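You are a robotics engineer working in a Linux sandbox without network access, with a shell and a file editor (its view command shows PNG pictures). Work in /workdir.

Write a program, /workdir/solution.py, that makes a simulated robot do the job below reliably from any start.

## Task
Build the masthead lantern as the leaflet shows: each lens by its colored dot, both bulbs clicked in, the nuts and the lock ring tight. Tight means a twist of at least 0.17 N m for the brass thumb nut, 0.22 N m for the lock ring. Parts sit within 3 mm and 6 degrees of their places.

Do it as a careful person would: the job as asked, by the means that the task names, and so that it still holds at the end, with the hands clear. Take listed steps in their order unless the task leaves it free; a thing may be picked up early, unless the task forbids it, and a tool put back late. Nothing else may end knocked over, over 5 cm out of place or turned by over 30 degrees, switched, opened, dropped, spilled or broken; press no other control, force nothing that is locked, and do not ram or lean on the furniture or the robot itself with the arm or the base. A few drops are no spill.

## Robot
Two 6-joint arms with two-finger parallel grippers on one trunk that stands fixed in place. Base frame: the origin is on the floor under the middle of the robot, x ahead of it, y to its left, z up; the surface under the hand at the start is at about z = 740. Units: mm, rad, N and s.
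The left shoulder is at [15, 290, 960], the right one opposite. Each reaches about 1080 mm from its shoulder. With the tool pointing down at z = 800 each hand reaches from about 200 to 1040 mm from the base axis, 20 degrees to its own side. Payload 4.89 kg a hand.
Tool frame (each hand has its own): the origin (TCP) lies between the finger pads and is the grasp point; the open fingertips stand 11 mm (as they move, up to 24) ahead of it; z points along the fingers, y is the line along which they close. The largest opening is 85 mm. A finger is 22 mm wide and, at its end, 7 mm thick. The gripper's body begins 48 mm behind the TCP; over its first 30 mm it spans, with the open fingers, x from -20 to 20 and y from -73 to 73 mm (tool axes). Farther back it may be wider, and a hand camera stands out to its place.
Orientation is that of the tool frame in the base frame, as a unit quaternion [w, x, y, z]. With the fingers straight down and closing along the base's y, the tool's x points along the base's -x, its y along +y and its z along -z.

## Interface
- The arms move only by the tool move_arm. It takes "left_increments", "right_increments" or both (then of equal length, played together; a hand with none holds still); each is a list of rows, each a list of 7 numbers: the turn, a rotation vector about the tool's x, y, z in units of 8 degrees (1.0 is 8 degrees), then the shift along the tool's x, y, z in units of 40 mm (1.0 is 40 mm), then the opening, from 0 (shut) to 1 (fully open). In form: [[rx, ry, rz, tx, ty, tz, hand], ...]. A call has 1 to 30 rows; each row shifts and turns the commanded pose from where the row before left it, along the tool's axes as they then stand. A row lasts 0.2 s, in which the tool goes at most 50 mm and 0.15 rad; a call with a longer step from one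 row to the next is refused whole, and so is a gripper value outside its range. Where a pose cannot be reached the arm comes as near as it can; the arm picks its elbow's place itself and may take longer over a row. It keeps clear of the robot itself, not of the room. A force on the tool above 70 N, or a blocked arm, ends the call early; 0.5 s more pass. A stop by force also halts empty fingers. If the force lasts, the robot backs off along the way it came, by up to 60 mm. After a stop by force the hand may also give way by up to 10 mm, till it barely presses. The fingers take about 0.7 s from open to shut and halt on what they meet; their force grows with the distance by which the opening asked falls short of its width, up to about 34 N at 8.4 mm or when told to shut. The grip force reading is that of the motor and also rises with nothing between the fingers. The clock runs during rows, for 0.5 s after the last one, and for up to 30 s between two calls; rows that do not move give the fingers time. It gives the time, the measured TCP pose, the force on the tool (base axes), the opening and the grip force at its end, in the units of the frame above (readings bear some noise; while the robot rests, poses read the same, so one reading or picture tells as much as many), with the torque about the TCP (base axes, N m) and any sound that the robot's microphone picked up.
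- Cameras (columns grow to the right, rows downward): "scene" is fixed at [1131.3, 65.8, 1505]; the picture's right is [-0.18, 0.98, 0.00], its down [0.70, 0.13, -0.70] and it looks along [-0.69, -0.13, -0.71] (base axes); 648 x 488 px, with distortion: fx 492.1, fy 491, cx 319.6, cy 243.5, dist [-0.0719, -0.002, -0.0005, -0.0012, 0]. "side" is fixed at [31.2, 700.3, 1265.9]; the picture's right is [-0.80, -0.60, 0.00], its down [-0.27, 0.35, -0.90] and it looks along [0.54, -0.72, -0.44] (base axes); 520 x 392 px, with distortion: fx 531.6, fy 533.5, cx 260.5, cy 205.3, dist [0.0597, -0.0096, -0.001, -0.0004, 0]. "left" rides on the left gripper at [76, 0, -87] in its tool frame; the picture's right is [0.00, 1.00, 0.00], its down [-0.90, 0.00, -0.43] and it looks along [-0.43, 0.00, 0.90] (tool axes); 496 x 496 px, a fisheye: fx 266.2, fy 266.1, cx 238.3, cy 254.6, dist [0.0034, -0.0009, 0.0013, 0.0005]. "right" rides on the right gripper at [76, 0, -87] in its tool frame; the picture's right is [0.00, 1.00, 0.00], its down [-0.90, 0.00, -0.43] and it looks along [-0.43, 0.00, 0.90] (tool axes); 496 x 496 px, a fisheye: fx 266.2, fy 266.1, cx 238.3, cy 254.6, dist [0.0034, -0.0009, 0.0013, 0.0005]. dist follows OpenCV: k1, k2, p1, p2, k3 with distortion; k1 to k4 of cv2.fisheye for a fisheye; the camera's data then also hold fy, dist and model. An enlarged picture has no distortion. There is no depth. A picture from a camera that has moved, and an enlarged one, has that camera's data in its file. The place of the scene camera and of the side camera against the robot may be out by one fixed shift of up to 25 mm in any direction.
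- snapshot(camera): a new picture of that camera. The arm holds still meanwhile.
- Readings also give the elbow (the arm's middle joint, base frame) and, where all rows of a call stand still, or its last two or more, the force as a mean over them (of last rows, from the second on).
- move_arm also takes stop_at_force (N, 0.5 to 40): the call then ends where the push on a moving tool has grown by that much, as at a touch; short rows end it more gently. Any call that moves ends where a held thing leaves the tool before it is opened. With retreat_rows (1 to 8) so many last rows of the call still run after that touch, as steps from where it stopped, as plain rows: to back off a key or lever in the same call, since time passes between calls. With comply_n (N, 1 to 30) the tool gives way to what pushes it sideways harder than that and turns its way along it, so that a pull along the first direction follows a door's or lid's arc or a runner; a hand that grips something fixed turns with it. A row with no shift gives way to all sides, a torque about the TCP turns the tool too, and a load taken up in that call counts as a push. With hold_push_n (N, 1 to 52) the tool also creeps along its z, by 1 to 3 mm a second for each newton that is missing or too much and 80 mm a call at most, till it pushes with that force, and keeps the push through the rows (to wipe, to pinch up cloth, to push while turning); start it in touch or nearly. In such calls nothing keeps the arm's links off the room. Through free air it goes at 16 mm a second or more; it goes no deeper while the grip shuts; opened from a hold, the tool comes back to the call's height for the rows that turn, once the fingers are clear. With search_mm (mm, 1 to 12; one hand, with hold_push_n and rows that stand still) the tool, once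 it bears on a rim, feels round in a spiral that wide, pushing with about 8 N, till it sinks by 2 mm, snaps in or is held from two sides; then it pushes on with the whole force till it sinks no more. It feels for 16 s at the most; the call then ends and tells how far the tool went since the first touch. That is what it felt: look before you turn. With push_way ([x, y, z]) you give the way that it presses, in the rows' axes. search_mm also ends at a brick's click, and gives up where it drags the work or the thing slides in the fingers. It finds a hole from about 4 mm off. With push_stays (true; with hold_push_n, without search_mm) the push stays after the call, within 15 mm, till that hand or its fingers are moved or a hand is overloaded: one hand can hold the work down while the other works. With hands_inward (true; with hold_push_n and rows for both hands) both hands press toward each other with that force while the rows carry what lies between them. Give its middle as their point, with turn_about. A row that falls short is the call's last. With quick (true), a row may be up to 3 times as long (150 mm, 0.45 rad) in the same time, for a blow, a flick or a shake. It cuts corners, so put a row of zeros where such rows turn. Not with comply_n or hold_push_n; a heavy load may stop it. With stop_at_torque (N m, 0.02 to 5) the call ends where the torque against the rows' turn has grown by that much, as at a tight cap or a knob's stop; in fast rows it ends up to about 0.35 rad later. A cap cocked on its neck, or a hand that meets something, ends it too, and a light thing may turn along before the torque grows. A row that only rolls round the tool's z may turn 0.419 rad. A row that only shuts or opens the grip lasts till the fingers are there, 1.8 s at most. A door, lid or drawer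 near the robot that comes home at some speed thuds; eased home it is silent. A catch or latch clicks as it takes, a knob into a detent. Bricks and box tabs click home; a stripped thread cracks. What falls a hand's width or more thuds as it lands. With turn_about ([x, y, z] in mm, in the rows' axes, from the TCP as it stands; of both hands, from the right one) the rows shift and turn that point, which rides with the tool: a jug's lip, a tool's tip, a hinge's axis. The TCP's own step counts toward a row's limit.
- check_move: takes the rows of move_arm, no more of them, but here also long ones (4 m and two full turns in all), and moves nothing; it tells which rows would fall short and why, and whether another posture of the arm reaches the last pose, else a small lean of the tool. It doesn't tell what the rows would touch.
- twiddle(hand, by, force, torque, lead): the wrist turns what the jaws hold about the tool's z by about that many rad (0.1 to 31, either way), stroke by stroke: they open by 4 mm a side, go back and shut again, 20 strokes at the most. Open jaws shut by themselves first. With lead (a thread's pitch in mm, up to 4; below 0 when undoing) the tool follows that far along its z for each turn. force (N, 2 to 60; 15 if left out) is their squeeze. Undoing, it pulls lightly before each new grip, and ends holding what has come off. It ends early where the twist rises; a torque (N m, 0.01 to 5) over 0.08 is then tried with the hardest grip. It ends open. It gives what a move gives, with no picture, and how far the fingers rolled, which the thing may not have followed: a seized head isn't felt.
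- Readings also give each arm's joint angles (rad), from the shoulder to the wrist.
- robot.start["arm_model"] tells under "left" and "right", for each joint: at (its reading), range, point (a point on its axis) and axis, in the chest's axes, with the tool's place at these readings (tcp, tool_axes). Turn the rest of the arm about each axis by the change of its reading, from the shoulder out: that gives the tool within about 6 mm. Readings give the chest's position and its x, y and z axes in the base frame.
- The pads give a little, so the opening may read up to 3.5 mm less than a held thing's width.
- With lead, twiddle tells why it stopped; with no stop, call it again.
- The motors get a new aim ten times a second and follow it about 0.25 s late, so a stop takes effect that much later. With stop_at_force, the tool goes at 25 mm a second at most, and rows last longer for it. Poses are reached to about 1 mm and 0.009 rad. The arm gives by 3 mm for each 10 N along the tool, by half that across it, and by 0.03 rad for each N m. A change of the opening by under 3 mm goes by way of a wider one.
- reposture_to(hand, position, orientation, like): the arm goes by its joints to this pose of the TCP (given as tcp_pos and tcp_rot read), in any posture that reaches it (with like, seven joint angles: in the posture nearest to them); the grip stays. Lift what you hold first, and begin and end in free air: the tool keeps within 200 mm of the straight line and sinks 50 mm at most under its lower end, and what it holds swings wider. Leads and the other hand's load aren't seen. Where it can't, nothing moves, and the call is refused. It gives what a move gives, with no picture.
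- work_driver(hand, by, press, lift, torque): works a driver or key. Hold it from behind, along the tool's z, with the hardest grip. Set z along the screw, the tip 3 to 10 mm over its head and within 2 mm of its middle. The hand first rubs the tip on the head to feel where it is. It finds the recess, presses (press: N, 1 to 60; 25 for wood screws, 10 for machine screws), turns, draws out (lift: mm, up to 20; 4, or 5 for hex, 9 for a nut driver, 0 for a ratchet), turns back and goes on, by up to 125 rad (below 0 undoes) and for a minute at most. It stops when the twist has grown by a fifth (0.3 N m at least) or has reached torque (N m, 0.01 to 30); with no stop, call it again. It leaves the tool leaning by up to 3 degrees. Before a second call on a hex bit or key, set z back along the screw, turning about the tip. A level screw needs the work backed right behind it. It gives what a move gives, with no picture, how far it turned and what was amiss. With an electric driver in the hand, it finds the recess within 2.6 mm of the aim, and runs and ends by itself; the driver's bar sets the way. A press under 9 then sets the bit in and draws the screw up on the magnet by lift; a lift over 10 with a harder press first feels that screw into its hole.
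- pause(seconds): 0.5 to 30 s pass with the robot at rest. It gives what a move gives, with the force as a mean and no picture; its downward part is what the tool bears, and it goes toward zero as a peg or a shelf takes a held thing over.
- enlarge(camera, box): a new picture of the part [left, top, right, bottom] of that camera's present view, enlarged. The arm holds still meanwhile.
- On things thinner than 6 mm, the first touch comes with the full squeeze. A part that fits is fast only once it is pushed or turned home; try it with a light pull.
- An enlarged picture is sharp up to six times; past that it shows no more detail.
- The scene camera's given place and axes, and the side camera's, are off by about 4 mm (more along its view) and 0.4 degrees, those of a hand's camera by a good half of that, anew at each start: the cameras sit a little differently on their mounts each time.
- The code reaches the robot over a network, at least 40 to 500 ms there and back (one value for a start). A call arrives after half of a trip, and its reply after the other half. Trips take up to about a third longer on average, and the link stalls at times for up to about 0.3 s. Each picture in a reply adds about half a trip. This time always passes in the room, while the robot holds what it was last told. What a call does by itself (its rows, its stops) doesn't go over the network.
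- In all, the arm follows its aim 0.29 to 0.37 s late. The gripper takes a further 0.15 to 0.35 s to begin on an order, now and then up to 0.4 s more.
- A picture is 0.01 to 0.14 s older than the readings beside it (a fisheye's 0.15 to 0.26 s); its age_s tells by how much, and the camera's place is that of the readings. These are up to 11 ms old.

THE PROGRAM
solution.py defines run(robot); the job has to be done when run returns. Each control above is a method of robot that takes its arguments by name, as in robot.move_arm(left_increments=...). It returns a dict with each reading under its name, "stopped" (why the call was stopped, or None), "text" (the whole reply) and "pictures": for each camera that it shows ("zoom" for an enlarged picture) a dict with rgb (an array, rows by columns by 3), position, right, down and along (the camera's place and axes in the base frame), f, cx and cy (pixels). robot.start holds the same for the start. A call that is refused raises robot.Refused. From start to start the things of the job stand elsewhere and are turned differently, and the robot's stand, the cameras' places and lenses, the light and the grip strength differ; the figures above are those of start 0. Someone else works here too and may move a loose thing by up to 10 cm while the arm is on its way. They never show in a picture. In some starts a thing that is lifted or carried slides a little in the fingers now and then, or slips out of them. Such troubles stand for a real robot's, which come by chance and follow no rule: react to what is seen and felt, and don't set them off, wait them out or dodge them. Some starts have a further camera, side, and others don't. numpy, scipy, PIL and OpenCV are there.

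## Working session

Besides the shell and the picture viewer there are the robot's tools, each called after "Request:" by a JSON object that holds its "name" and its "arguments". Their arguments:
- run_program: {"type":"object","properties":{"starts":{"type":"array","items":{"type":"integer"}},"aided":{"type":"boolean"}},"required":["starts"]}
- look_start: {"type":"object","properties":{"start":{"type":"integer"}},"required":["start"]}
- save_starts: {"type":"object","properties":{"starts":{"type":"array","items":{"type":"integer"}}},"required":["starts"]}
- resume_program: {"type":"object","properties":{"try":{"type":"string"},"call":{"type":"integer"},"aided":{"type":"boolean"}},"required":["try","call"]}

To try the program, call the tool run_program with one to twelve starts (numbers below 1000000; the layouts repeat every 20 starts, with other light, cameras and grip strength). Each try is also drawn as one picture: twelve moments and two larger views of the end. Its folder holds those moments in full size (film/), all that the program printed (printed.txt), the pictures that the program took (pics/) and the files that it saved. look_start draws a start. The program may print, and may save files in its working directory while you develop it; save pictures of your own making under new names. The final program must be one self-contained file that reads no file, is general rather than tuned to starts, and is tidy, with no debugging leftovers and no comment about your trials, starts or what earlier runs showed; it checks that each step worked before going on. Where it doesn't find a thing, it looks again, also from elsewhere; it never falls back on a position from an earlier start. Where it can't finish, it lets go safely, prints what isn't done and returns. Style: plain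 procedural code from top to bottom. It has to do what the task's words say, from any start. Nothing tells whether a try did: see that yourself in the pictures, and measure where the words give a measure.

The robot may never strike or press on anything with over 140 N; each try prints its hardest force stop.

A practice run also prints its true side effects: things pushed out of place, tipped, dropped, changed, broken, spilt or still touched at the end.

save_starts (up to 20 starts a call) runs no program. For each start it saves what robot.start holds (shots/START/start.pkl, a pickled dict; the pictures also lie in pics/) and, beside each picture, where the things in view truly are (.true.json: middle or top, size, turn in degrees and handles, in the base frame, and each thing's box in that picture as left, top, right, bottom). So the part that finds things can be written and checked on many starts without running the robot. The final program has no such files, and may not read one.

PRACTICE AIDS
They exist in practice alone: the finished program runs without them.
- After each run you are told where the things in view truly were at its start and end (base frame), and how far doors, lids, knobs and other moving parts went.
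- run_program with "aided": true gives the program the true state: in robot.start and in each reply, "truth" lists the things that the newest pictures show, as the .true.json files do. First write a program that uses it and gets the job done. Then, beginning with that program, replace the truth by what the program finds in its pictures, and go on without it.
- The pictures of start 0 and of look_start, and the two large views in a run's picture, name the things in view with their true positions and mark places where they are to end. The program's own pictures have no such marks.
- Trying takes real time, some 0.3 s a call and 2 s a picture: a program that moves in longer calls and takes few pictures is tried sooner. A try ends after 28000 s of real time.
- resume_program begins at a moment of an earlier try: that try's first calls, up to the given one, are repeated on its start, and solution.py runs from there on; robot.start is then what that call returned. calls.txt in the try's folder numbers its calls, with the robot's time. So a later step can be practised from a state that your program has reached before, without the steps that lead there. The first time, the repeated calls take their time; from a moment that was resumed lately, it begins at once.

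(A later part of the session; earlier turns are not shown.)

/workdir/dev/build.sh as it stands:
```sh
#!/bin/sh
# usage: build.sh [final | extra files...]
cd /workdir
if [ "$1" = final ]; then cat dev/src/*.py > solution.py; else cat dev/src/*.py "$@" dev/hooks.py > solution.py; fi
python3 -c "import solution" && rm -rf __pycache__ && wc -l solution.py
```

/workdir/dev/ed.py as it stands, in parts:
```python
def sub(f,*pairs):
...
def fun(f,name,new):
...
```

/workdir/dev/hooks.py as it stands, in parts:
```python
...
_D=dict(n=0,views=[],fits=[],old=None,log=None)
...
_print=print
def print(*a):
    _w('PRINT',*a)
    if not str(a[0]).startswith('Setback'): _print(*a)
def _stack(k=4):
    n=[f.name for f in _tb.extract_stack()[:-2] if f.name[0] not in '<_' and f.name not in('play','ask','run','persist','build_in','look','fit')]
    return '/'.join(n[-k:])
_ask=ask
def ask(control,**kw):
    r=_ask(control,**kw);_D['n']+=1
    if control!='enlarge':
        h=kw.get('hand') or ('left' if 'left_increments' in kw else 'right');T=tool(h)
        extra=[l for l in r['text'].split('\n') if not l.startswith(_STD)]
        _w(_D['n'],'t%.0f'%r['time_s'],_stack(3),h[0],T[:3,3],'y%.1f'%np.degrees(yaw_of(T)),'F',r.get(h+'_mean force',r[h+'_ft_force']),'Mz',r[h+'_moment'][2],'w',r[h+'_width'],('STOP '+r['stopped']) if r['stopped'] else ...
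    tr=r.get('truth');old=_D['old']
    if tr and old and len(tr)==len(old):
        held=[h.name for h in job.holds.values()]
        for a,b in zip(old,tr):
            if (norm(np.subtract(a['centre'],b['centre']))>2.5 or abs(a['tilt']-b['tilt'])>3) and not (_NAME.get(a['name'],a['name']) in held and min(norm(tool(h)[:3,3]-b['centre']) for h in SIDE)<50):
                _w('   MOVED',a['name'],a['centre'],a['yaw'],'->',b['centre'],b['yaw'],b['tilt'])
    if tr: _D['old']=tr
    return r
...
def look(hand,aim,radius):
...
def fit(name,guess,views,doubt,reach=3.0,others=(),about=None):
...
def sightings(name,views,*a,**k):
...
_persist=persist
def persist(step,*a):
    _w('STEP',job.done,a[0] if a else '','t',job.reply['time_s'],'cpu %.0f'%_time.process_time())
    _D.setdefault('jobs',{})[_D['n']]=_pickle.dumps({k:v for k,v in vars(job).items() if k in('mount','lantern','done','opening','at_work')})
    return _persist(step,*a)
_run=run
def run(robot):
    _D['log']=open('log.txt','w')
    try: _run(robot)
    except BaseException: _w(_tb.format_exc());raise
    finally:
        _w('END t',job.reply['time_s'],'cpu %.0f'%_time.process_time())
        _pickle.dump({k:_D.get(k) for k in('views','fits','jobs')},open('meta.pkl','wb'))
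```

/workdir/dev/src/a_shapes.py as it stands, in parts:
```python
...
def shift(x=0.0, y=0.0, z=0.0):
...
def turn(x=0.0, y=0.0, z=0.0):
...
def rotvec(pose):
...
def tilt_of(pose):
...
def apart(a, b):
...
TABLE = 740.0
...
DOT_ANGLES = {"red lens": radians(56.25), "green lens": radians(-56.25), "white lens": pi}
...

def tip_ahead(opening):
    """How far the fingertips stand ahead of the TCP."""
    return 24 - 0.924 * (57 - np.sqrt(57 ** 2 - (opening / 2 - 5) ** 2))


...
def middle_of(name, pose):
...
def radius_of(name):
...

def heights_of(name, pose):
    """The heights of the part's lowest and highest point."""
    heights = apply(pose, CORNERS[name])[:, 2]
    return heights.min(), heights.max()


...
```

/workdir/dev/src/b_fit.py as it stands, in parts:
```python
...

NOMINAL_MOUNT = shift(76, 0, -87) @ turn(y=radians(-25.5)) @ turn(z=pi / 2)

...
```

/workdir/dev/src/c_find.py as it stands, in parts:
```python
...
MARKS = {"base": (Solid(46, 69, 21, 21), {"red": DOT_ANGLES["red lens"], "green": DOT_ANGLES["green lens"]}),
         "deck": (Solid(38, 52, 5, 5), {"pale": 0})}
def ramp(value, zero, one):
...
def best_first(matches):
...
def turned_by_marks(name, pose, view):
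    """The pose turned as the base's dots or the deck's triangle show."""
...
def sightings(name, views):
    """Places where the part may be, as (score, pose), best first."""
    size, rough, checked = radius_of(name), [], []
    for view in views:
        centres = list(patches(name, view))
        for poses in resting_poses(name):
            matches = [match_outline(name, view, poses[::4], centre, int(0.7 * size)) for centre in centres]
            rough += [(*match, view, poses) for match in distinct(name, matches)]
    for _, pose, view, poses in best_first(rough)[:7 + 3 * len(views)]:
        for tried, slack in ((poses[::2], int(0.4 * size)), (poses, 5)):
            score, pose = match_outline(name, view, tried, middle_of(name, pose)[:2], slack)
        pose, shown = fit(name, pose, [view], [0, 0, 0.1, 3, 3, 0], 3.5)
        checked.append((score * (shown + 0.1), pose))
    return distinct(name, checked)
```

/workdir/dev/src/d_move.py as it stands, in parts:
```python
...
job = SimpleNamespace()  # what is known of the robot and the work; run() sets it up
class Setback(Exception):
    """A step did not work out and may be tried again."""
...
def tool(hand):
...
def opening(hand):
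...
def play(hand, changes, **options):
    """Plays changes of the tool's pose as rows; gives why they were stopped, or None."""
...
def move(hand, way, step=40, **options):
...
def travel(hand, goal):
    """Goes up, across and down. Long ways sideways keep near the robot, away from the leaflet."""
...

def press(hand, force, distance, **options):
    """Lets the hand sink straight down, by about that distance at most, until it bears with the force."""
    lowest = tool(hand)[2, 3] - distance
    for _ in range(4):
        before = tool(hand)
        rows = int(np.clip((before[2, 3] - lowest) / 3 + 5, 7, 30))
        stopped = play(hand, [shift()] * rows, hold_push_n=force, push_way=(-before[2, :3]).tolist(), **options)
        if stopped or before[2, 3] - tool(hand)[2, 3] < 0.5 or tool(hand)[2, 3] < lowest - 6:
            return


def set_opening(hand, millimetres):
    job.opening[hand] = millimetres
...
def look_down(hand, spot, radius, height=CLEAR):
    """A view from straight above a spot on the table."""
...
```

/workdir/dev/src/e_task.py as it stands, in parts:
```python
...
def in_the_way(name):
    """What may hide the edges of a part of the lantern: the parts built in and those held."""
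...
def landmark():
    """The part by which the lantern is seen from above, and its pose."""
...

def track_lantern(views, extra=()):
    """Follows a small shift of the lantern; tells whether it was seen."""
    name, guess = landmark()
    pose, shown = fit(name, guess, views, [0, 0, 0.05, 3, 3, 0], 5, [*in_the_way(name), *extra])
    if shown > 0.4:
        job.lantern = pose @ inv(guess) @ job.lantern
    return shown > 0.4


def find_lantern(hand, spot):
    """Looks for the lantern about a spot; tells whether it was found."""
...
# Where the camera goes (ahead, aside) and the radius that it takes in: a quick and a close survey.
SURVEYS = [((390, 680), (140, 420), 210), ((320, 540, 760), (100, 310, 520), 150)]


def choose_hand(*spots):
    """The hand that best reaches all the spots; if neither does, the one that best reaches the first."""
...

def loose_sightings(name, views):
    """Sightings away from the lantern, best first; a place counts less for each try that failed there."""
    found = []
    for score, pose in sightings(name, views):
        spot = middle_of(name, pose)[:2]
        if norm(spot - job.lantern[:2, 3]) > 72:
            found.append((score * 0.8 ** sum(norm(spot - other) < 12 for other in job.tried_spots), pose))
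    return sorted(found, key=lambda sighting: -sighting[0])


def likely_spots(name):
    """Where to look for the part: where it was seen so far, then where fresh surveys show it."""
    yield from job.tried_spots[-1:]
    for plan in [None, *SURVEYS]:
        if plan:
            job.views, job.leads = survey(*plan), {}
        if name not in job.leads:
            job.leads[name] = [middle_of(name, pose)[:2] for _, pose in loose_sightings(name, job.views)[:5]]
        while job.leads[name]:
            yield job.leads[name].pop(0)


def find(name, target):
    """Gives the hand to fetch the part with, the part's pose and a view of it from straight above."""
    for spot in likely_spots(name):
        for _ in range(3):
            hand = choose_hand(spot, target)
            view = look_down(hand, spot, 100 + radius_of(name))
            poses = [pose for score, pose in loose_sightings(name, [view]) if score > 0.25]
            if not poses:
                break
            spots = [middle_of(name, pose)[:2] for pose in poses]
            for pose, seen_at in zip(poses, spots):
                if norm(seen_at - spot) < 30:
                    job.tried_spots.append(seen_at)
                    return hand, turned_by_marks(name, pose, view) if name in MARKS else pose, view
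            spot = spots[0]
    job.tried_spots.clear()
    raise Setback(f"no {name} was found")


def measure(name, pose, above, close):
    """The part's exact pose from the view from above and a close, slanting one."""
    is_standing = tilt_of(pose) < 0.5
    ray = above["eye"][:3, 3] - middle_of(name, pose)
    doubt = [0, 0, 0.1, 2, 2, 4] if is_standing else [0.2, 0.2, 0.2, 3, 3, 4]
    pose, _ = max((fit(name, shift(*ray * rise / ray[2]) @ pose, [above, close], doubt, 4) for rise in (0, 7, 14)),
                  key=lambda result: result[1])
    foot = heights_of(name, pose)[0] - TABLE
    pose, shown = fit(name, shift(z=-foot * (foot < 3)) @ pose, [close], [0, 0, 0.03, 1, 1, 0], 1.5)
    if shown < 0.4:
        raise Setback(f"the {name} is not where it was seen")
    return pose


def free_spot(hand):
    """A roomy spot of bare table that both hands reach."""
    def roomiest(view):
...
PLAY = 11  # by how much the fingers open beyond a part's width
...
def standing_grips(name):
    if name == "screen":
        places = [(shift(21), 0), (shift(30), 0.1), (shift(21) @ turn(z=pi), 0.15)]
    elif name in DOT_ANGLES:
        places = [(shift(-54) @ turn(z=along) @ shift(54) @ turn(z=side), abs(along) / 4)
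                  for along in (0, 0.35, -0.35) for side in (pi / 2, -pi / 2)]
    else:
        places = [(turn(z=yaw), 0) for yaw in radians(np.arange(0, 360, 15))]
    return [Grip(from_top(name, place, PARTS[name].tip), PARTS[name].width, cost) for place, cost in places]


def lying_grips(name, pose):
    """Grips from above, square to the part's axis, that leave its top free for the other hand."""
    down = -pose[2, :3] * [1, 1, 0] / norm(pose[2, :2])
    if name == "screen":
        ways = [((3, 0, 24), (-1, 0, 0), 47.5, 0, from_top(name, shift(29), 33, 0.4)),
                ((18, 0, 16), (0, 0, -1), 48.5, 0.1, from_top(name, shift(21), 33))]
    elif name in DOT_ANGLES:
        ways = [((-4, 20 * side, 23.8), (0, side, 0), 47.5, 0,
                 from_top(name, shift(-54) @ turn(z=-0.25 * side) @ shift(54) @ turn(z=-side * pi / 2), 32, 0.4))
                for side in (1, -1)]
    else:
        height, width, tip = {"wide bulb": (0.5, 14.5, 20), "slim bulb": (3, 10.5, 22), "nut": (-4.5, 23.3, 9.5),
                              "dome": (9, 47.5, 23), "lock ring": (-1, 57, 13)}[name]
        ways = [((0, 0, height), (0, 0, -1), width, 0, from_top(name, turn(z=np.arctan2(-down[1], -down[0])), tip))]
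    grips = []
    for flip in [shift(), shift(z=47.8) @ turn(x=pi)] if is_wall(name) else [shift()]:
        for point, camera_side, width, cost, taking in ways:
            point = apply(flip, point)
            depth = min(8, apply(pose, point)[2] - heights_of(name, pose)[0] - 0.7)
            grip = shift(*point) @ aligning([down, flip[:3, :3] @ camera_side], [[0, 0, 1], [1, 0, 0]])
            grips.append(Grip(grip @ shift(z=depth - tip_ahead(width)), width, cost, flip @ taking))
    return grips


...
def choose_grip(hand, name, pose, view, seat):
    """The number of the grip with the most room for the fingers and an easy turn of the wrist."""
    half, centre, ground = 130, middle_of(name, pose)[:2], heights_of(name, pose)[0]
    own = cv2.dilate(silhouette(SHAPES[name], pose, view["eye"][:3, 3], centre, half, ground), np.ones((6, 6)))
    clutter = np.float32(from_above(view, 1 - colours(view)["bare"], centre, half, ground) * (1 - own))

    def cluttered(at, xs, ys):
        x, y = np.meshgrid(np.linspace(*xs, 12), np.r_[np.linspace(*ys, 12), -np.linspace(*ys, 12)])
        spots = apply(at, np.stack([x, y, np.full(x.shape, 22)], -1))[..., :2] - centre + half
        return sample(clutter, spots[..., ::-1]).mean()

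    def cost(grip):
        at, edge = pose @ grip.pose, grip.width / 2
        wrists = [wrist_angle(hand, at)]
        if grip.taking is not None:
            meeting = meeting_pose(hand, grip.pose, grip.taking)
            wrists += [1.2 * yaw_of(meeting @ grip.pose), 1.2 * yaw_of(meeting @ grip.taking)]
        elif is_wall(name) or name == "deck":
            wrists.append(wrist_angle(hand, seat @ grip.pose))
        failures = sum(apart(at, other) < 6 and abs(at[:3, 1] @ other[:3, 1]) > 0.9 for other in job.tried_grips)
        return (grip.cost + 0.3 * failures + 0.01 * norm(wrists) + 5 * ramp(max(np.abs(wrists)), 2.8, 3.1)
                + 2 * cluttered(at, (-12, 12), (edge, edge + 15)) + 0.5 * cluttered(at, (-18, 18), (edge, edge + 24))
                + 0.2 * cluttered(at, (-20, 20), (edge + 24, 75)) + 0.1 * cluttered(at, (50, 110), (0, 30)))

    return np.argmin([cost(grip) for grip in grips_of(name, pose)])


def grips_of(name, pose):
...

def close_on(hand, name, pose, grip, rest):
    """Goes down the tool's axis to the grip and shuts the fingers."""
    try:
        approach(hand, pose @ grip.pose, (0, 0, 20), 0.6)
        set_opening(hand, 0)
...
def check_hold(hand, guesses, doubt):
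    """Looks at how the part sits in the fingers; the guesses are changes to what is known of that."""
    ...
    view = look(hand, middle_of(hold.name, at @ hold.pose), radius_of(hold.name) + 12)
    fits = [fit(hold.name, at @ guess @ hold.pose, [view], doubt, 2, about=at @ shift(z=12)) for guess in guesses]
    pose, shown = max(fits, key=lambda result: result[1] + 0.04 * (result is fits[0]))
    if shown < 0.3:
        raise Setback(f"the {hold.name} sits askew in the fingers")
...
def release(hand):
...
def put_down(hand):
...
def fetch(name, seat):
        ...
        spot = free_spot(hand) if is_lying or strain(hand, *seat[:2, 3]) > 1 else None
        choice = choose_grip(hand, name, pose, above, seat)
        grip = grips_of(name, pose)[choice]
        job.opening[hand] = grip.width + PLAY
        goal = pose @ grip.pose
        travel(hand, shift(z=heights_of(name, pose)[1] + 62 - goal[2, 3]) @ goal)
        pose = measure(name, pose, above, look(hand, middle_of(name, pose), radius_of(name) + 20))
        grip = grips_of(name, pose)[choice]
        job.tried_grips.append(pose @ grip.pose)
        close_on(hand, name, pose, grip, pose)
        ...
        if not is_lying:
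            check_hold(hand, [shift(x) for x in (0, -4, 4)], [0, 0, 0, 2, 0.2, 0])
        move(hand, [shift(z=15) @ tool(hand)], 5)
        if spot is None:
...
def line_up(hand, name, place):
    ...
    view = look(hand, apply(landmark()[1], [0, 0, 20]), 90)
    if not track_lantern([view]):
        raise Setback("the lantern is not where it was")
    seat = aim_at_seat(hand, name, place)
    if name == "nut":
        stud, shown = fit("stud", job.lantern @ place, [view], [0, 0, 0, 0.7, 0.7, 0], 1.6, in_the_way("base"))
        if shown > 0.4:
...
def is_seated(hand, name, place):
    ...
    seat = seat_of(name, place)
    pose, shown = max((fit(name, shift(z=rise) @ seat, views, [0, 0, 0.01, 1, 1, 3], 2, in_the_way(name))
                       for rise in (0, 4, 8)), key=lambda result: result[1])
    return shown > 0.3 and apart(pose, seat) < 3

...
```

View /workdir/tmp/a.png

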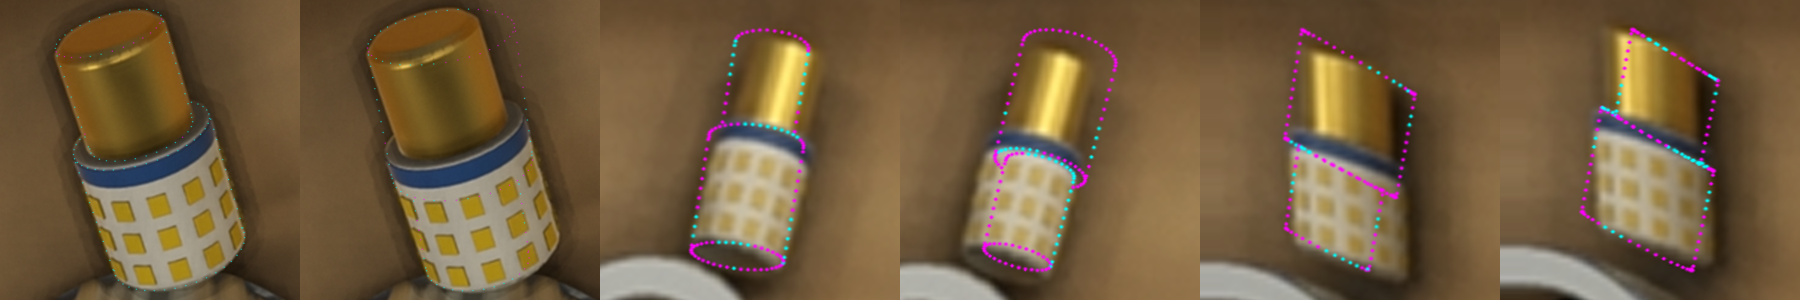

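```bash
cd /workdir && ./py - <<'E'
from ed import *
sub('c','centre, int(0.7 * size)) for centre','centre, int(0.9 * size)) for centre')
sub('b','''NOMINAL_MOUNT =''','''def best_fit(name, guesses, *arguments, enough=0.85):
    """The best of the fits from several guesses; an earlier guess wins a near tie."""
    best = fit(name, guesses[0], *arguments)
    for guess in guesses[1:]:
        if best[1] < enough:
            best = max(best, fit(name, guess, *arguments), key=lambda result: result[1] + 0.03 * (result is best))
    return best


def near(name, pose):
    """The pose and those beside it for which a fit could mistake it."""
    if name in DOT_ANGLES:
        return [pose @ along_lens(angle) for angle in (0, 0.1, -0.1, 0.2, -0.2)]
    return [pose] + [shift(3 * np.cos(angle), 3 * np.sin(angle)) @ pose for angle in np.arange(6) * pi / 3]


NOMINAL_MOUNT =''')
sub('a','''def tip_ahead(''','''def along_lens(angle):
    """A step along a lens's arc."""
    return shift(-54) @ turn(z=angle) @ shift(54)


def tip_ahead(''')
fun('e','track_lantern','''
def track_lantern(views, extra=()):
    """Follows a small shift of the lantern; tells whether it was seen."""
    name, guess = landmark()
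    others = [*in_the_way(name), *extra]
    pose, shown = best_fit(name, near(name, guess), views, [0, 0, 0.05, 3, 3, 0], 3, others, enough=0.55)
    if shown > 0.4:
        job.lantern = pose @ inv(guess) @ job.lantern
    return shown > 0.4
''')
fun('e','find','''
def find(name, target):
    """Gives the hand to fetch the part with, the part's pose and a view of it from straight above."""
    for spot in likely_spots(name):
        for _ in range(3):
            hand = choose_hand(spot, target)
            view = look_down(hand, spot, radius_of(name) + 40)
            found = loose_sightings(name, [view], 0.25)
            if found and norm(found[0].spot - spot) < 25:
                job.tried_spots.append(found[0].spot)
                return hand, turned_by_marks(name, found[0].pose, view) if name in MARKS else found[0].pose, view
            found = found or loose_sightings(name, [look(hand, view["aim"], radius_of(name) + 110)], 0.25)
            if not found:
                break
            spot = found[0].spot
    job.tried_spots.clear()
    raise Setback(f"no {name} was found")
''')
fun('e','loose_sightings','''
def loose_sightings(name, views, least):
    """Sightings away from the lantern, best first; a spot counts less for each try that failed there."""
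    found = []
    for score, pose in sightings(name, views):
        spot = middle_of(name, pose)[:2]
        score *= 0.8 ** sum(norm(spot - other) < 12 for other in job.tried_spots)
        if score > least and norm(spot - job.lantern[:2, 3]) > 72:
            found.append(Sighting(score, pose, spot))
    return best_first(found)
''')
sub('e','[middle_of(name, pose)[:2] for _, pose in loose_sightings(name, job.views)[:5]]','[sighting.spot for sighting in loose_sightings(name, job.views, 0.12)[:5]]',
'''(100, 310, 520), 150)]
''','''(100, 310, 520), 150)]
Sighting = namedtuple("Sighting", "score pose spot")
''',
'shift(-54) @ turn(z=along) @ shift(54) @ turn(z=side)','along_lens(along) @ turn(z=side)',
'shift(-54) @ turn(z=-0.25 * side) @ shift(54) @','along_lens(-0.25 * side) @')
fun('e','measure','''
def measure(name, pose, above, close):
    """The part's exact pose from the view from above and a close, slanting one."""
    ray = above["eye"][:3, 3] - middle_of(name, pose)
    guesses, doubt = [shift(*ray * rise / ray[2]) @ pose for rise in (0, 7, 14)], [0, 0, 0.1, 2, 2, 4]
    if tilt_of(pose) > 0.5:
        guesses += [guess @ upside_down(name) for guess in guesses]
        doubt = [0.2, 0.2, 0.2, 3, 3, 4]
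    pose, _ = best_fit(name, guesses, [above, close], doubt, 4)
    pose, _ = best_fit(name, near(name, pose), [above, close], doubt, 3)
    foot = heights_of(name, pose)[0] - TABLE
    pose, shown = fit(name, shift(z=-foot * (foot < 3)) @ pose, [close], [0, 0, 0.03, 1, 1, 0], 1.5)
    if shown < 0.45:
        raise Setback(f"the {name} is not where it was seen")
    return pose
''')
sub('a','''def heights_of(''','''def upside_down(name):
    return shift(z=2 * middle_of(name, shift())[2]) @ turn(x=pi)


def heights_of(''')
sub('e','[shift(), shift(z=47.8) @ turn(x=pi)] if is_wall','[shift(), upside_down(name)] if is_wall',
'"""The number of the grip with the most room','"""The grip with the most room',
'''+ 0.2 * cluttered(at, (-20, 20), (edge + 24, 75)) + 0.1 * cluttered(at, (50, 110), (0, 30)))

    return np.argmin([cost(grip) for grip in grips_of(name, pose)])
''','''+ 0.1 * cluttered(at, (-20, 20), (edge + 24, 75)) + 0.015 * norm(rotvec(inv(at) @ tool(hand)))
                + 0.1 * ramp((at @ NOMINAL_MOUNT)[0, 3], 650, 850))

    return min(standing_grips(name) if tilt_of(pose) < 0.5 else lying_grips(name, pose), key=cost)
''','half, centre, ground = 130,','half, centre, ground = 100,',
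'''        choice = choose_grip(hand, name, pose, above, seat)
        grip = grips_of(name, pose)[choice]
        job.opening[hand] = grip.width + PLAY
        goal = pose @ grip.pose
        travel(hand, shift(z=heights_of(name, pose)[1] + 62 - goal[2, 3]) @ goal)
        pose = measure(name, pose, above, look(hand, middle_of(name, pose), radius_of(name) + 20))
        grip = grips_of(name, pose)[choice]
''','''        grip = choose_grip(hand, name, pose, above, seat)
        travel(hand, poise(hand, name, pose, grip))
        pose = measure(name, pose, above, look(hand, middle_of(name, pose), radius_of(name) + 20))
        grip, before = choose_grip(hand, name, pose, above, seat), job.opening[hand]
        goal = poise(hand, name, pose, grip)
        if apart(goal, tool(hand)) > 6 or norm(rotvec(inv(goal) @ tool(hand))) > 0.15 or job.opening[hand] != before:
            move(hand, [goal] * 3, 10)
''','''def close_on(''','''def poise(hand, name, pose, grip):
    """Readies the fingers for the grip; gives the tool's pose from which to go in."""
    job.opening[hand] = grip.width + PLAY
    goal = pose @ grip.pose
    return goal @ shift(z=goal[2, 3] - heights_of(name, pose)[1] - 60)


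def close_on(''',
'''    fits = [fit(hold.name, at @ guess @ hold.pose, [view], doubt, 2, about=at @ shift(z=12)) for guess in guesses]
    pose, shown = max(fits, key=lambda result: result[1] + 0.04 * (result is fits[0]))
''','''    pose, shown = best_fit(hold.name, [at @ guess @ hold.pose for guess in guesses], [view], doubt, 2, (), at @ shift(z=12))
''','''    pose, shown = max((fit(name, shift(z=rise) @ seat, views, [0, 0, 0.01, 1, 1, 3], 2, in_the_way(name))
                       for rise in (0, 4, 8)), key=lambda result: result[1])
''','''    guesses = [shift(z=rise) @ seat for rise in (0, 4, 8)]
    pose, shown = best_fit(name, guesses, views, [0, 0, 0.01, 1, 1, 3], 2, in_the_way(name), enough=0.75)
''','''            check_hold(hand, [shift(x) for x in (0, -4, 4)], [0, 0, 0, 2, 0.2, 0])
''','''            in_hand = check_hold(hand, [shift(x) for x in (0, -4, 4)], [0, 0, 0, 2, 0.2, 0])
            if apart(in_hand, job.holds[hand].pose) > 1.5:
                release(hand)
                raise Setback(f"the {name} moved as the fingers closed")
''','''    if not track_lantern([view]):
        raise Setback("the lantern is not where it was")
''','''    if not track_lantern([view]):
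        put_down(hand)
        find_lantern(hand, job.lantern[:2, 3])
        raise Setback("the lantern is not where it was")
''')
fun('e','grips_of','')
fun('d','press','''
def press(hand, force, distance, **options):
    """Lets the hand sink straight down, by about that distance at most, until it bears with the force."""
    lowest = tool(hand)[2, 3] - distance
    for _ in range(3):
        before = tool(hand)
        rows = int(np.clip((before[2, 3] - lowest) / (0.35 * force) + 5, 7, 30))
        stopped = play(hand, [shift()] * rows, hold_push_n=force, push_way=(-before[2, :3]).tolist(), **options)
        height, bears = tool(hand)[2, 3], job.reply[f"{hand}_ft_force"][2] > 0.6 * force
        if stopped or options or before[2, 3] - height < 1 or height < lowest + (2 if bears else -6):
            return
''')
E
sed -i "s/'build_in','look','fit')/'build_in','look','fit','best_fit')/; s/r.get(h+'_mean force',r\[h+'_ft_force'\])/r[h+'_ft_force']/" dev/hooks.py; ./py tmp/t6.py | grep pick; dev/build.sh
```

```text
('deck', 'pick') 13 [ 0.27 -0.16 -0.    0.81] [0.37 0.25 0.   0.03] 0.76
('dome', 'pick') 12 [-0.32  0.13  0.    0.69] [0.27 0.43 0.   0.06] 0.55
('lock ring', 'pick') 12 [-0.21 -0.14  0.    0.85] [0.28 0.37 0.   0.02] 0.83
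('nut', 'pick') 38 [-0.08  0.09 -0.    0.79] [0.38 0.35 0.   0.03] 0.73
('red lens', 'pick') 24 [0.54 0.03 0.   0.87] [0.33 0.62 0.   0.04] 0.76
('screen', 'pick') 36 [0.14 0.2  0.   0.93] [0.3  0.36 0.   0.03] 0.85
('seal', 'pick') 13 [-0.04 -0.15  0.    0.87] [0.38 0.35 0.   0.02] 0.83
('slim bulb', 'pick') 12 [ 0.28  0.16 -0.    0.88] [0.18 0.43 0.   0.02] 0.85
('white lens', 'pick') 13 [ 0.43  0.04 -0.    0.95] [0.28 0.7  0.   0.03] 0.89
('wide bulb', 'pick') 12 [0.16 0.03 0.   0.89] [0.31 0.4  0.   0.03] 0.83
1255 solution.py
```

```bash
cd /workdir && ./py - <<'E'
from ed import *
sub('dev/hooks.py','''    if not str(a[0]).startswith('Setback'): _print(*a)
''','''    if not str(a[0]).startswith('Setback'): _print(*a)
    elif job.reply['time_s']-_D['t0']>_D.get('cap',450): raise _Abort()
class _Abort(BaseException): pass
''','''    return _persist(step,*a)''','''    _D['t0']=job.reply['time_s']
    return _persist(step,*a)''','''    except BaseException:''','''    except _Abort: print('ABORTED at step',job.done)
    except BaseException:''')
E
cat > sm <<'E'
#!/bin/sh
# sm RUNPREFIX : summary of setbacks per start
for d in /workdir/runs/$1*; do echo "== $(basename $d) $(grep ^END $d/log.txt)"; awk '/^STEP/{s=$2} /^PRINT/{sub(/PRINT (Setback: )?/,"");print "  " s ": " $0}' $d/log.txt | cut -c1-130 | uniq -c | sed -E 's/^ +1 +/  /'; done
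E
chmod +x sm; dev/build.sh
```

```text
1259 solution.py
```

Request:
{"name": "run_program", "arguments": {"starts": [22,23,24,31,39,26], "aided": true}}

```text
start 22: the program ran to its end; ended at 1029 s after 489 calls; force stops 0; side effects: lantern deck is still touched; picture: runs/016_start22/film.png
truly, at the start (base frame, mm): lantern base middle [514.0, 80.0, 779.0], turned 61.0 degrees; light screen middle [721.0, 23.0, 772.0], turned 89.0 degrees; light screen middle [351.0, 77.0, 764.0], turned -9.0 degrees; light screen middle [407.0, -197.0, 764.0], turned 52.0 degrees; red lens middle [533.0, 209.0, 764.0], turned 95.0 degrees; green lens middle [429.0, 415.0, 764.0], turned 171.0 degrees; white lens middle [368.0, 240.0, 764.0], turned 163.0 degrees; lantern deck middle [590.0, 346.0, 763.0], turned 69.0 degrees; seal ring middle [709.0, 31.0, 744.0], turned -150.0 degrees; lens dome middle [387.0, -266.0, 760.0], turned -103.0 degrees; wide bulb middle [467.0, -227.0, 758.0], turned 94.0 degrees; slim bulb middle [584.0, -358.0, 759.0], turned 6.0 degrees; brass thumb nut middle [385.0, 26.0, 748.0], turned -88.0 degrees; brass thumb nut middle [385.0, -110.0, 748.0], turned -104.0 degrees; brass thumb nut middle [429.0, -132.0, 748.0], turned -93.0 degrees; lock ring middle [675.0, -260.0, 752.0], turned 48.0 degrees
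truly, at the end (base frame, mm): lantern base middle [510.0, 78.0, 779.0], turned 62.0 degrees; light screen middle [479.0, 51.0, 778.0], turned -141.0 degrees; light screen middle [515.0, 119.0, 778.0], turned 84.0 degrees; light screen middle [547.0, 58.0, 778.0], turned -28.0 degrees; red lens middle [550.0, 99.0, 778.0], turned 28.0 degrees; green lens middle [515.0, 33.0, 778.0], turned -84.0 degrees; white lens middle [475.0, 97.0, 778.0], turned 152.0 degrees; lantern deck middle [510.0, 74.0, 853.0], turned 79.0 degrees; seal ring middle [710.0, 31.0, 744.0], turned -150.0 degrees; lens dome middle [387.0, -266.0, 760.0], turned -103.0 degrees; wide bulb middle [510.0, 78.0, 779.0], turned 95.0 degrees; slim bulb middle [584.0, -358.0, 759.0], turned 6.0 degrees; brass thumb nut middle [385.0, 26.0, 748.0], turned -88.0 degrees; brass thumb nut middle [385.0, -110.0, 748.0], turned -104.0 degrees; brass thumb nut middle [429.0, -132.0, 748.0], turned -93.0 degrees; lock ring middle [675.0, -260.0, 752.0], turned 48.0 degrees
not seen seated screen
ABORTED at step 7

start 23: the program ran to its end; ended at 1786 s after 539 calls; force stops 0; side effects: none; picture: runs/016_start23/film.png
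truly, at the start (base frame, mm): lantern base middle [516.0, 61.0, 779.0], turned -101.0 degrees; light screen middle [361.0, -210.0, 764.0], turned -83.0 degrees; light screen middle [727.0, -198.0, 764.0], turned 62.0 degrees; light screen middle [420.0, -331.0, 764.0], turned -112.0 degrees; red lens middle [690.0, 131.0, 764.0], turned -86.0 degrees; green lens middle [484.0, 383.0, 764.0], turned 144.0 degrees; white lens middle [394.0, 225.0, 764.0], turned -145.0 degrees; lantern deck middle [650.0, 397.0, 763.0], turned -163.0 degrees; seal ring middle [643.0, -152.0, 744.0], turned 3.0 degrees; lens dome middle [721.0, -11.0, 760.0], turned 68.0 degrees; wide bulb middle [467.0, -321.0, 758.0], turned 33.0 degrees; slim bulb middle [596.0, -258.0, 759.0], turned 11.0 degrees; brass thumb nut middle [393.0, 1.0, 748.0], turned -131.0 degrees; brass thumb nut middle [361.0, -134.0, 748.0], turned -146.0 degrees; brass thumb nut middle [372.0, -251.0, 748.0], turned -49.0 degrees; lock ring middle [622.0, -325.0, 752.0], turned -73.0 degrees
truly, at the end (base frame, mm): lantern base middle [514.0, 61.0, 779.0], turned -109.0 degrees; light screen middle [516.0, 19.0, 778.0], turned -87.0 degrees; light screen middle [475.0, 75.0, 778.0], turned 161.0 degrees; light screen middle [542.0, 92.0, 778.0], turned 48.0 degrees; red lens middle [478.0, 33.0, 778.0], turned -141.0 degrees; green lens middle [502.0, 104.0, 778.0], turned 104.0 degrees; white lens middle [553.0, 48.0, 778.0], turned -18.0 degrees; lantern deck middle [514.0, 62.0, 825.0], turned -109.0 degrees; seal ring middle [513.0, 61.0, 836.0], turned -3.0 degrees; lens dome middle [514.0, 62.0, 860.0], turned 62.0 degrees; wide bulb middle [514.0, 61.0, 779.0], turned 25.0 degrees; slim bulb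 middle [514.0, 62.0, 851.0], turned 4.0 degrees; brass thumb nut middle [517.0, 1.0, 816.0], turned -133.0 degrees; brass thumb nut middle [554.0, 106.0, 816.0], turned -180.0 degrees; brass thumb nut middle [457.0, 81.0, 816.0], turned -86.0 degrees; lock ring middle [514.0, 62.0, 836.0], turned -55.0 degrees
The lantern is built.

start 24: the program ran to its end; ended at 669 s after 369 calls; force stops 0; side effects: pressed on lantern bench with the arm or base; picture: runs/016_start24/film.png
truly, at the start (base frame, mm): lantern base middle [391.0, 91.0, 779.0], turned 175.0 degrees; light screen middle [440.0, -67.0, 764.0], turned 180.0 degrees; light screen middle [345.0, -194.0, 764.0], turned -60.0 degrees; light screen middle [425.0, -168.0, 751.0], turned -154.0 degrees; red lens middle [443.0, 228.0, 764.0], turned -26.0 degrees; green lens middle [390.0, 439.0, 764.0], turned -80.0 degrees; white lens middle [345.0, 293.0, 764.0], turned 95.0 degrees; lantern deck middle [600.0, 334.0, 763.0], turned 0.0 degrees; seal ring middle [581.0, -24.0, 744.0], turned 8.0 degrees; lens dome middle [612.0, -380.0, 760.0], turned 73.0 degrees; wide bulb middle [629.0, -166.0, 758.0], turned 111.0 degrees; slim bulb middle [479.0, -349.0, 759.0], turned 91.0 degrees; brass thumb nut middle [305.0, -52.0, 748.0], turned 123.0 degrees; brass thumb nut middle [377.0, -168.0, 748.0], turned -1.0 degrees; brass thumb nut middle [328.0, -121.0, 748.0], turned -165.0 degrees; lock ring middle [646.0, -245.0, 752.0], turned -9.0 degrees
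truly, at the end (base frame, mm): lantern base middle [391.0, 91.0, 779.0], turned 175.0 degrees; light screen middle [351.0, 78.0, 778.0], turned -162.0 degrees; light screen middle [395.0, 133.0, 778.0], turned 85.0 degrees; light screen middle [308.0, 481.0, 764.0], turned 180.0 degrees; red lens middle [443.0, 228.0, 764.0], turned -26.0 degrees; green lens middle [390.0, 439.0, 764.0], turned -80.0 degrees; white lens middle [347.0, 302.0, 764.0], turned 101.0 degrees; lantern deck middle [600.0, 334.0, 763.0], turned 0.0 degrees; seal ring middle [581.0, -24.0, 744.0], turned 8.0 degrees; lens dome middle [612.0, -380.0, 760.0], turned 73.0 degrees; wide bulb middle [391.0, 91.0, 779.0], turned 141.0 degrees; slim bulb middle [479.0, -349.0, 759.0], turned 91.0 degrees; brass thumb nut middle [305.0, -52.0, 748.0], turned 123.0 degrees; brass thumb nut middle [377.0, -168.0, 748.0], turned -1.0 degrees; brass thumb nut middle [328.0, -121.0, 748.0], turned -165.0 degrees; lock ring middle [646.0, -245.0, 752.0], turned -9.0 degrees
Not done: screen, red lens, green lens, white lens, deck, nut, nut, nut, slim bulb, seal, dome, lock ring.

start 31: the program ran to its end; ended at 2349 s after 755 calls; force stops 0; side effects: none; picture: runs/016_start31/film.png
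truly, at the start (base frame, mm): lantern base middle [624.0, 90.0, 779.0], turned 99.0 degrees; light screen middle [350.0, -258.0, 764.0], turned 58.0 degrees; light screen middle [647.0, -351.0, 764.0], turned -124.0 degrees; light screen middle [493.0, -15.0, 764.0], turned -5.0 degrees; red lens middle [491.0, 217.0, 764.0], turned -170.0 degrees; green lens middle [405.0, 306.0, 764.0], turned -104.0 degrees; white lens middle [448.0, 85.0, 764.0], turned -127.0 degrees; lantern deck middle [667.0, 371.0, 763.0], turned -30.0 degrees; seal ring middle [741.0, -70.0, 744.0], turned 139.0 degrees; lens dome middle [733.0, -185.0, 760.0], turned -18.0 degrees; wide bulb middle [601.0, -230.0, 749.0], turned -104.0 degrees; slim bulb middle [586.0, -338.0, 759.0], turned 51.0 degrees; brass thumb nut middle [392.0, -138.0, 748.0], turned -22.0 degrees; brass thumb nut middle [468.0, -143.0, 748.0], turned -4.0 degrees; brass thumb nut middle [445.0, -198.0, 748.0], turned -137.0 degrees; lock ring middle [648.0, -253.0, 752.0], turned 15.0 degrees
truly, at the end (base frame, mm): lantern base middle [619.0, 89.0, 779.0], turned 86.0 degrees; light screen middle [606.0, 129.0, 778.0], turned 109.0 degrees; light screen middle [601.0, 52.0, 778.0], turned -117.0 degrees; light screen middle [660.0, 86.0, 778.0], turned -5.0 degrees; red lens middle [647.0, 124.0, 778.0], turned 51.0 degrees; green lens middle [641.0, 51.0, 778.0], turned -59.0 degrees; white lens middle [578.0, 92.0, 778.0], turned 177.0 degrees; lantern deck middle [619.0, 89.0, 825.0], turned 86.0 degrees; seal ring middle [620.0, 89.0, 836.0], turned 117.0 degrees; lens dome middle [619.0, 89.0, 860.0], turned -32.0 degrees; wide bulb middle [619.0, 89.0, 779.0], turned 162.0 degrees; slim bulb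 middle [619.0, 89.0, 851.0], turned 52.0 degrees; brass thumb nut middle [678.0, 85.0, 816.0], turned -64.0 degrees; brass thumb nut middle [600.0, 146.0, 816.0], turned -48.0 degrees; brass thumb nut middle [592.0, 36.0, 816.0], turned -135.0 degrees; lock ring middle [619.0, 89.0, 836.0], turned -9.0 degrees
The lantern is built.

start 39: the program ran to its end; ended at 1582 s after 580 calls; force stops 0; side effects: none; picture: runs/016_start39/film.png
truly, at the start (base frame, mm): lantern base middle [467.0, 223.0, 779.0], turned 122.0 degrees; light screen middle [494.0, -174.0, 764.0], turned 75.0 degrees; light screen middle [478.0, 123.0, 744.0], turned -174.0 degrees; light screen middle [264.0, -6.0, 764.0], turned -79.0 degrees; red lens middle [384.0, 402.0, 764.0], turned 102.0 degrees; green lens middle [372.0, 526.0, 764.0], turned -162.0 degrees; white lens middle [318.0, 285.0, 764.0], turned 15.0 degrees; lantern deck middle [499.0, 602.0, 763.0], turned 106.0 degrees; seal ring middle [579.0, 79.0, 744.0], turned 2.0 degrees; lens dome middle [547.0, -28.0, 760.0], turned -156.0 degrees; wide bulb middle [556.0, -119.0, 758.0], turned -20.0 degrees; slim bulb middle [289.0, -106.0, 759.0], turned 33.0 degrees; brass thumb nut middle [308.0, 108.0, 748.0], turned 65.0 degrees; brass thumb nut middle [345.0, 59.0, 748.0], turned 58.0 degrees; brass thumb nut middle [327.0, -22.0, 748.0], turned -1.0 degrees; lock ring middle [661.0, -85.0, 752.0], turned 23.0 degrees
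truly, at the end (base frame, mm): lantern base middle [465.0, 221.0, 779.0], turned 120.0 degrees; light screen middle [432.0, 246.0, 778.0], turned 143.0 degrees; light screen middle [471.0, 179.0, 778.0], turned -83.0 degrees; light screen middle [501.0, 242.0, 778.0], turned 30.0 degrees; red lens middle [467.0, 266.0, 778.0], turned 86.0 degrees; green lens middle [506.0, 201.0, 778.0], turned -26.0 degrees; white lens middle [430.0, 201.0, 778.0], turned -150.0 degrees; lantern deck middle [465.0, 221.0, 825.0], turned 120.0 degrees; seal ring middle [465.0, 221.0, 836.0], turned 16.0 degrees; lens dome middle [464.0, 221.0, 860.0], turned -155.0 degrees; wide bulb middle [465.0, 221.0, 779.0], turned -21.0 degrees; slim bulb middle [465.0, 221.0, 851.0], turned 32.0 degrees; brass thumb nut middle [517.0, 251.0, 816.0], turned 67.0 degrees; brass thumb nut middle [417.0, 257.0, 816.0], turned 26.0 degrees; brass thumb nut middle [473.0, 161.0, 816.0], turned 15.0 degrees; lock ring middle [465.0, 221.0, 836.0], turned 46.0 degrees
The lantern is built.

start 26: the program ran to its end; ended at 1510 s after 535 calls; force stops 0; side effects: none; picture: runs/016_start26/film.png
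truly, at the start (base frame, mm): lantern base middle [465.0, 163.0, 779.0], turned 49.0 degrees; light screen middle [524.0, -231.0, 764.0], turned -138.0 degrees; light screen middle [627.0, 148.0, 764.0], turned 139.0 degrees; light screen middle [334.0, -74.0, 764.0], turned 2.0 degrees; red lens middle [436.0, 358.0, 764.0], turned -119.0 degrees; green lens middle [292.0, 528.0, 764.0], turned -51.0 degrees; white lens middle [318.0, 263.0, 764.0], turned 6.0 degrees; lantern deck middle [494.0, 517.0, 763.0], turned 169.0 degrees; seal ring middle [541.0, -16.0, 744.0], turned -171.0 degrees; lens dome middle [624.0, -85.0, 760.0], turned 60.0 degrees; wide bulb middle [343.0, 17.0, 758.0], turned 41.0 degrees; slim bulb middle [358.0, -171.0, 759.0], turned -97.0 degrees; brass thumb nut middle [296.0, 9.0, 748.0], turned 65.0 degrees; brass thumb nut middle [282.0, 55.0, 748.0], turned -98.0 degrees; brass thumb nut middle [275.0, -58.0, 748.0], turned 35.0 degrees; lock ring middle [607.0, -227.0, 752.0], turned -157.0 degrees
truly, at the end (base frame, mm): lantern base middle [463.0, 163.0, 779.0], turned 49.0 degrees; light screen middle [477.0, 202.0, 778.0], turned 72.0 degrees; light screen middle [496.0, 135.0, 778.0], turned -41.0 degrees; light screen middle [426.0, 143.0, 778.0], turned -153.0 degrees; red lens middle [507.0, 176.0, 778.0], turned 17.0 degrees; green lens middle [459.0, 117.0, 778.0], turned -96.0 degrees; white lens middle [432.0, 190.0, 778.0], turned 139.0 degrees; lantern deck middle [464.0, 162.0, 825.0], turned 49.0 degrees; seal ring middle [464.0, 162.0, 836.0], turned -146.0 degrees; lens dome middle [463.0, 163.0, 860.0], turned 57.0 degrees; wide bulb middle [463.0, 163.0, 779.0], turned 42.0 degrees; slim bulb middle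 [464.0, 162.0, 851.0], turned -81.0 degrees; brass thumb nut middle [410.0, 135.0, 816.0], turned 44.0 degrees; brass thumb nut middle [509.0, 124.0, 816.0], turned -130.0 degrees; brass thumb nut middle [482.0, 220.0, 816.0], turned 34.0 degrees; lock ring middle [464.0, 162.0, 836.0], turned -165.0 degrees
The lantern is built.
```

```bash
cd /workdir; ./sm 016
```

```text
== 016_start22 END t 1029.0 cpu 33
  2: not seen seated screen
  6: the white lens is not where it was seen.
  6: the white lens does not go down on its seat.
      4   7: the deck does not go down on its seat.
  7: ABORTED at step 7
== 016_start23 END t 1786.1 cpu 39
  8: the nut slipped out of the fingers.
  14: The lantern is built.
== 016_start24 END t 669.0 cpu 47
  3: the left hand did not get to its place.
      3   3: the screen is not where it was seen.
  3: no screen was found.
  3: the right hand did not get to its place.
  3: the left arm was stopped: stopped in row 19 (left hand): the arm was blocked (forearm on something outside); the commanded po
  3: no screen was found.
  3: Not done: screen, red lens, green lens, white lens, deck, nut, nut, nut, slim bulb, seal, dome, lock ring.
== 016_start26 END t 1509.5 cpu 44
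      2   5: the left hand did not get to its place.
  8: the nut slipped out of the fingers.
  14: The lantern is built.
== 016_start31 END t 2348.4 cpu 50
  0: the wide bulb is not where it was seen.
  4: the red lens moved as the fingers closed.
  6: the white lens does not go down on its seat.
      3   7: the deck does not go down on its seat.
  14: The lantern is built.
== 016_start39 END t 1582.0 cpu 45
      3   3: the fingers did not close on the screen.
  13: the dome is not where it was seen.
  14: The lantern is built.
```

```bash
cd /workdir
W=230 ./lg 016_start24 3 'FIT|SIGHT screen 8|survey' | head -75
```

```text
STEP 3 screen t 230.5 cpu 13
132 t234 look_down/travel l [496. -168.9 923.7] y-0.3 F [0.2, -0.1, 0.6] w 14.1 
133 VIEW 45 fetch/find/look_down
 SIGHT screen 1 0.55 [425. -167.] err [-0. 0.7 -6.6] tilt 90.0/90
134 t239 look_down/travel l [644.6 139.2 1049.2] y-0.3 F [-0.1, -0.1, -0.5] w 14.1 
135 VIEW 46 fetch/free_spot/look_down
136 t246 fetch/travel l [441.2 -163.7 812.1] y-154.2 F [-0.6, -0.2, 0.3] w 58.6 
137 VIEW 47 fetch
138 t248 fetch l [439.3 -159.9 820.7] y-154.1 F [1.0, -0.8, -0.4] w 58.6 
139 t251 close_on/approach l [437.5 -160.6 772.3] y-154.1 F [-0.8, 1.3, 4.4] w 58.6 
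140 t252 approach/servo l [438.1 -161.4 771.8] y-154.3 F [-1.0, 1.4, 2.7] w 58.6 STOP stopped in row 3 (left hand): the force on the tool changed by as much as was asked; the commanded pose now lies on the row's line, as far along
141 t254 fetch/close_on/set_opening l [438.3 -161.8 772.2] y-154.2 F [0.1, 1.0, 1.7] w 58.6 
142 t256 fetch/close_on l [437.7 -160.6 812.6] y-154.3 F [-0.2, -0.3, -0.1] w 58.6 
PRINT Setback: the left hand did not get to its place.
143 t261 look_down/travel l [501.7 -168.3 924.6] y-0.0 F [-0.5, -0.3, 0.0] w 58.6 
144 VIEW 48 fetch/find/look_down
 SIGHT screen 1 0.61 [425. -168.] err [-0.2 0.5 -6.6] tilt 90.0/90
145 t266 look_down/travel l [643.5 141. 1048.4] y-0.0 F [-0.4, -1.0, -0.6] w 58.6 
146 VIEW 49 fetch/free_spot/look_down
147 t270 fetch/travel l [419.1 -172.6 813.5] y26.2 F [0.6, 0.2, 0.3] w 59.0 
148 VIEW 50 fetch
PRINT Setback: the screen is not where it was seen.
149 t273 look_down/travel l [501.6 -166.3 924.8] y0.3 F [0.8, -0.4, 0.6] w 59.0 
150 VIEW 51 fetch/find/look_down
 SIGHT screen 1 0.61 [425. -168.] err [-0. 0.1 -6.6] tilt 90.0/90
151 t278 look_down/travel l [646.2 138.8 1048.7] y-0.2 F [0.0, -0.6, -0.4] w 59.0 
152 VIEW 52 fetch/free_spot/look_down
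153 t282 fetch/travel l [418. -174.6 811.2] y26.2 F [0.7, 0.7, 0.4] w 59.0 
154 VIEW 53 fetch
PRINT Setback: the screen is not where it was seen.
155 t285 look_down/travel l [500.6 -165.4 925.8] y0.3 F [0.4, 0.4, 0.5] w 59.0 
156 VIEW 54 fetch/find/look_down
 SIGHT screen 1 0.62 [425. -168.] err [-0.2 0.2 -6.6] tilt 90.0/90
157 t290 look_down/travel l [646.2 138. 1046.9] y-0.2 F [0.7, -0.7, 1.0] w 59.0 
158 VIEW 55 fetch/free_spot/look_down
159 t294 fetch/travel l [417.9 -171.6 816.3] y26.2 F [-0.4, -0.2, 0.2] w 59.0 
160 VIEW 56 fetch
PRINT Setback: the screen is not where it was seen.
161 t297 look_down/travel l [500.9 -167.5 925.9] y0.2 F [-0.1, 0.6, 0.6] w 59.0 
162 VIEW 57 fetch/find/look_down
 SIGHT screen 1 0.56 [425. -168.] err [0.2 0.2 -6.6] tilt 90.0/90
163 VIEW 58 fetch/find
 SIGHT screen 1 0.53 [425. -168.] err [-0.1 0.2 -6.6] tilt 90.0/90
164 t300 look_down/travel l [521.8 -145. 924.8] y0.2 F [0.0, 0.3, 0.4] w 59.0 
165 VIEW 59 fetch/find/look_down
 SIGHT screen 1 0.57 [424. -168.] err [-0.8 0.3 -6.6] tilt 90.0/90
166 VIEW 60 fetch/find
 SIGHT screen 1 0.43 [424. -168.] err [-0.7 -0.3 -6.6] tilt 90.0/90
167 t305 look_down/travel l [464.8 250.1 1070.1] y-0.3 F [0.3, -0.1, 0.7] w 59.0 
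169 t308 look_down/travel l [757.3 249.4 1069.5] y0.0 F [0.4, -0.6, -0.5] w 59.0 
171 t311 look_down/travel l [754.4 529.8 1070.5] y-0.0 F [0.2, 0.8, -0.3] w 59.0 
173 t315 look_down/travel l [466.6 529.3 1070.] y-0.0 F [-0.7, -0.4, 0.3] w 59.0 
175 t317 park/travel l [420.6 600. 999.8] y-0.0 F [0.0, -0.8, 0.2] w 59.0 
176 t321 look_down/travel r [466.2 -30.9 1069.4] y-0.1 F [-0.4, 0.7, -0.3] w 85.2 
178 t324 look_down/travel r [754.7 -30.3 1070.2] y-0.0 F [-0.4, -0.4, -0.5] w 85.2 
180 t328 look_down/travel r [757. -310.3 1071.2] y0.0 F [0.9, -0.4, 0.9] w 85.2 
182 t331 look_down/travel r [466.4 -309.4 1070.3] y0.0 F [0.0, 0.3, -0.2] w 85.2 
184 t339 look_down/travel r [472. 178. 924.7] y0.0 F [-0.1, -0.2, 0.6] w 85.2 
185 VIEW 69 fetch/find/look_down
 SIGHT screen 1 
186 VIEW 70 fetch/find
 SIGHT screen 1 0.21 [349. 72.] err [-1.7 -5.9 -14.]
187 t343 look_down/travel r [521. -147.1 925.4] y0.0 F [-0.1, -0.4, 0.2] w 85.2 
188 VIEW 71 fetch/find/look_down
 SIGHT screen 1 0.56 [425. -169.] err [-0.2 -0.5 -6.6] tilt 90.0/90 | 0.15 [451. -157.] err [25.7 11. 13.] tilt 0.0/90
189 VIEW 72 fetch/find
 SIGHT screen 1 0.42 [424. -169.] err [-0.6 -1. -6.6] tilt 90.0/90 | 0.15 [451. -157.] err [25.8 11.2 13.] tilt 0.0/90
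190 t347 look_down/travel r [396.7 8.6 1069.7] y-0.0 F [-0.4, -0.4, 0.8] w 85.2 
192 t350 look_down/travel r [615.9 10. 1071.6] y0.1 F [-0.2, 0.2, -1.4] w 85.2 
194 t352 look_down/travel r [793. 10.1 1068.3] y-0.0 F [0.0, -0.2, 0.8] w 85.2 ['right hand out of reach, approached as far as the arm can: row 7 (row 7: joint 3 at its end (1 is at the shoulder); short by 12.0 mm and 0.0 rad)']
196 t355 look_down/travel r [834.2 -197.8 1069.9] y0.1 F [0.2, 0.9, -1.1] w 85.2 
198 t358 look_down/travel r [615.8 -200.5 1070.9] y0.1 F [0.1, 0.0, 0.1] w 85.2 
200 t361 look_down/travel r [395.1 -198.5 1070.6] y-0.5 F [-0.1, 0.0, -0.1] w 85.2 
202 t363 look_down/travel r [398.1 -411.2 1068.] y0.2 F [0.5, 0.0, 0.0] w 85.2 
204 t366 look_down/travel r [616. -409.3 1072.6] y0.2 F [-0.2, -0.1, -0.6] w 85.2 
```

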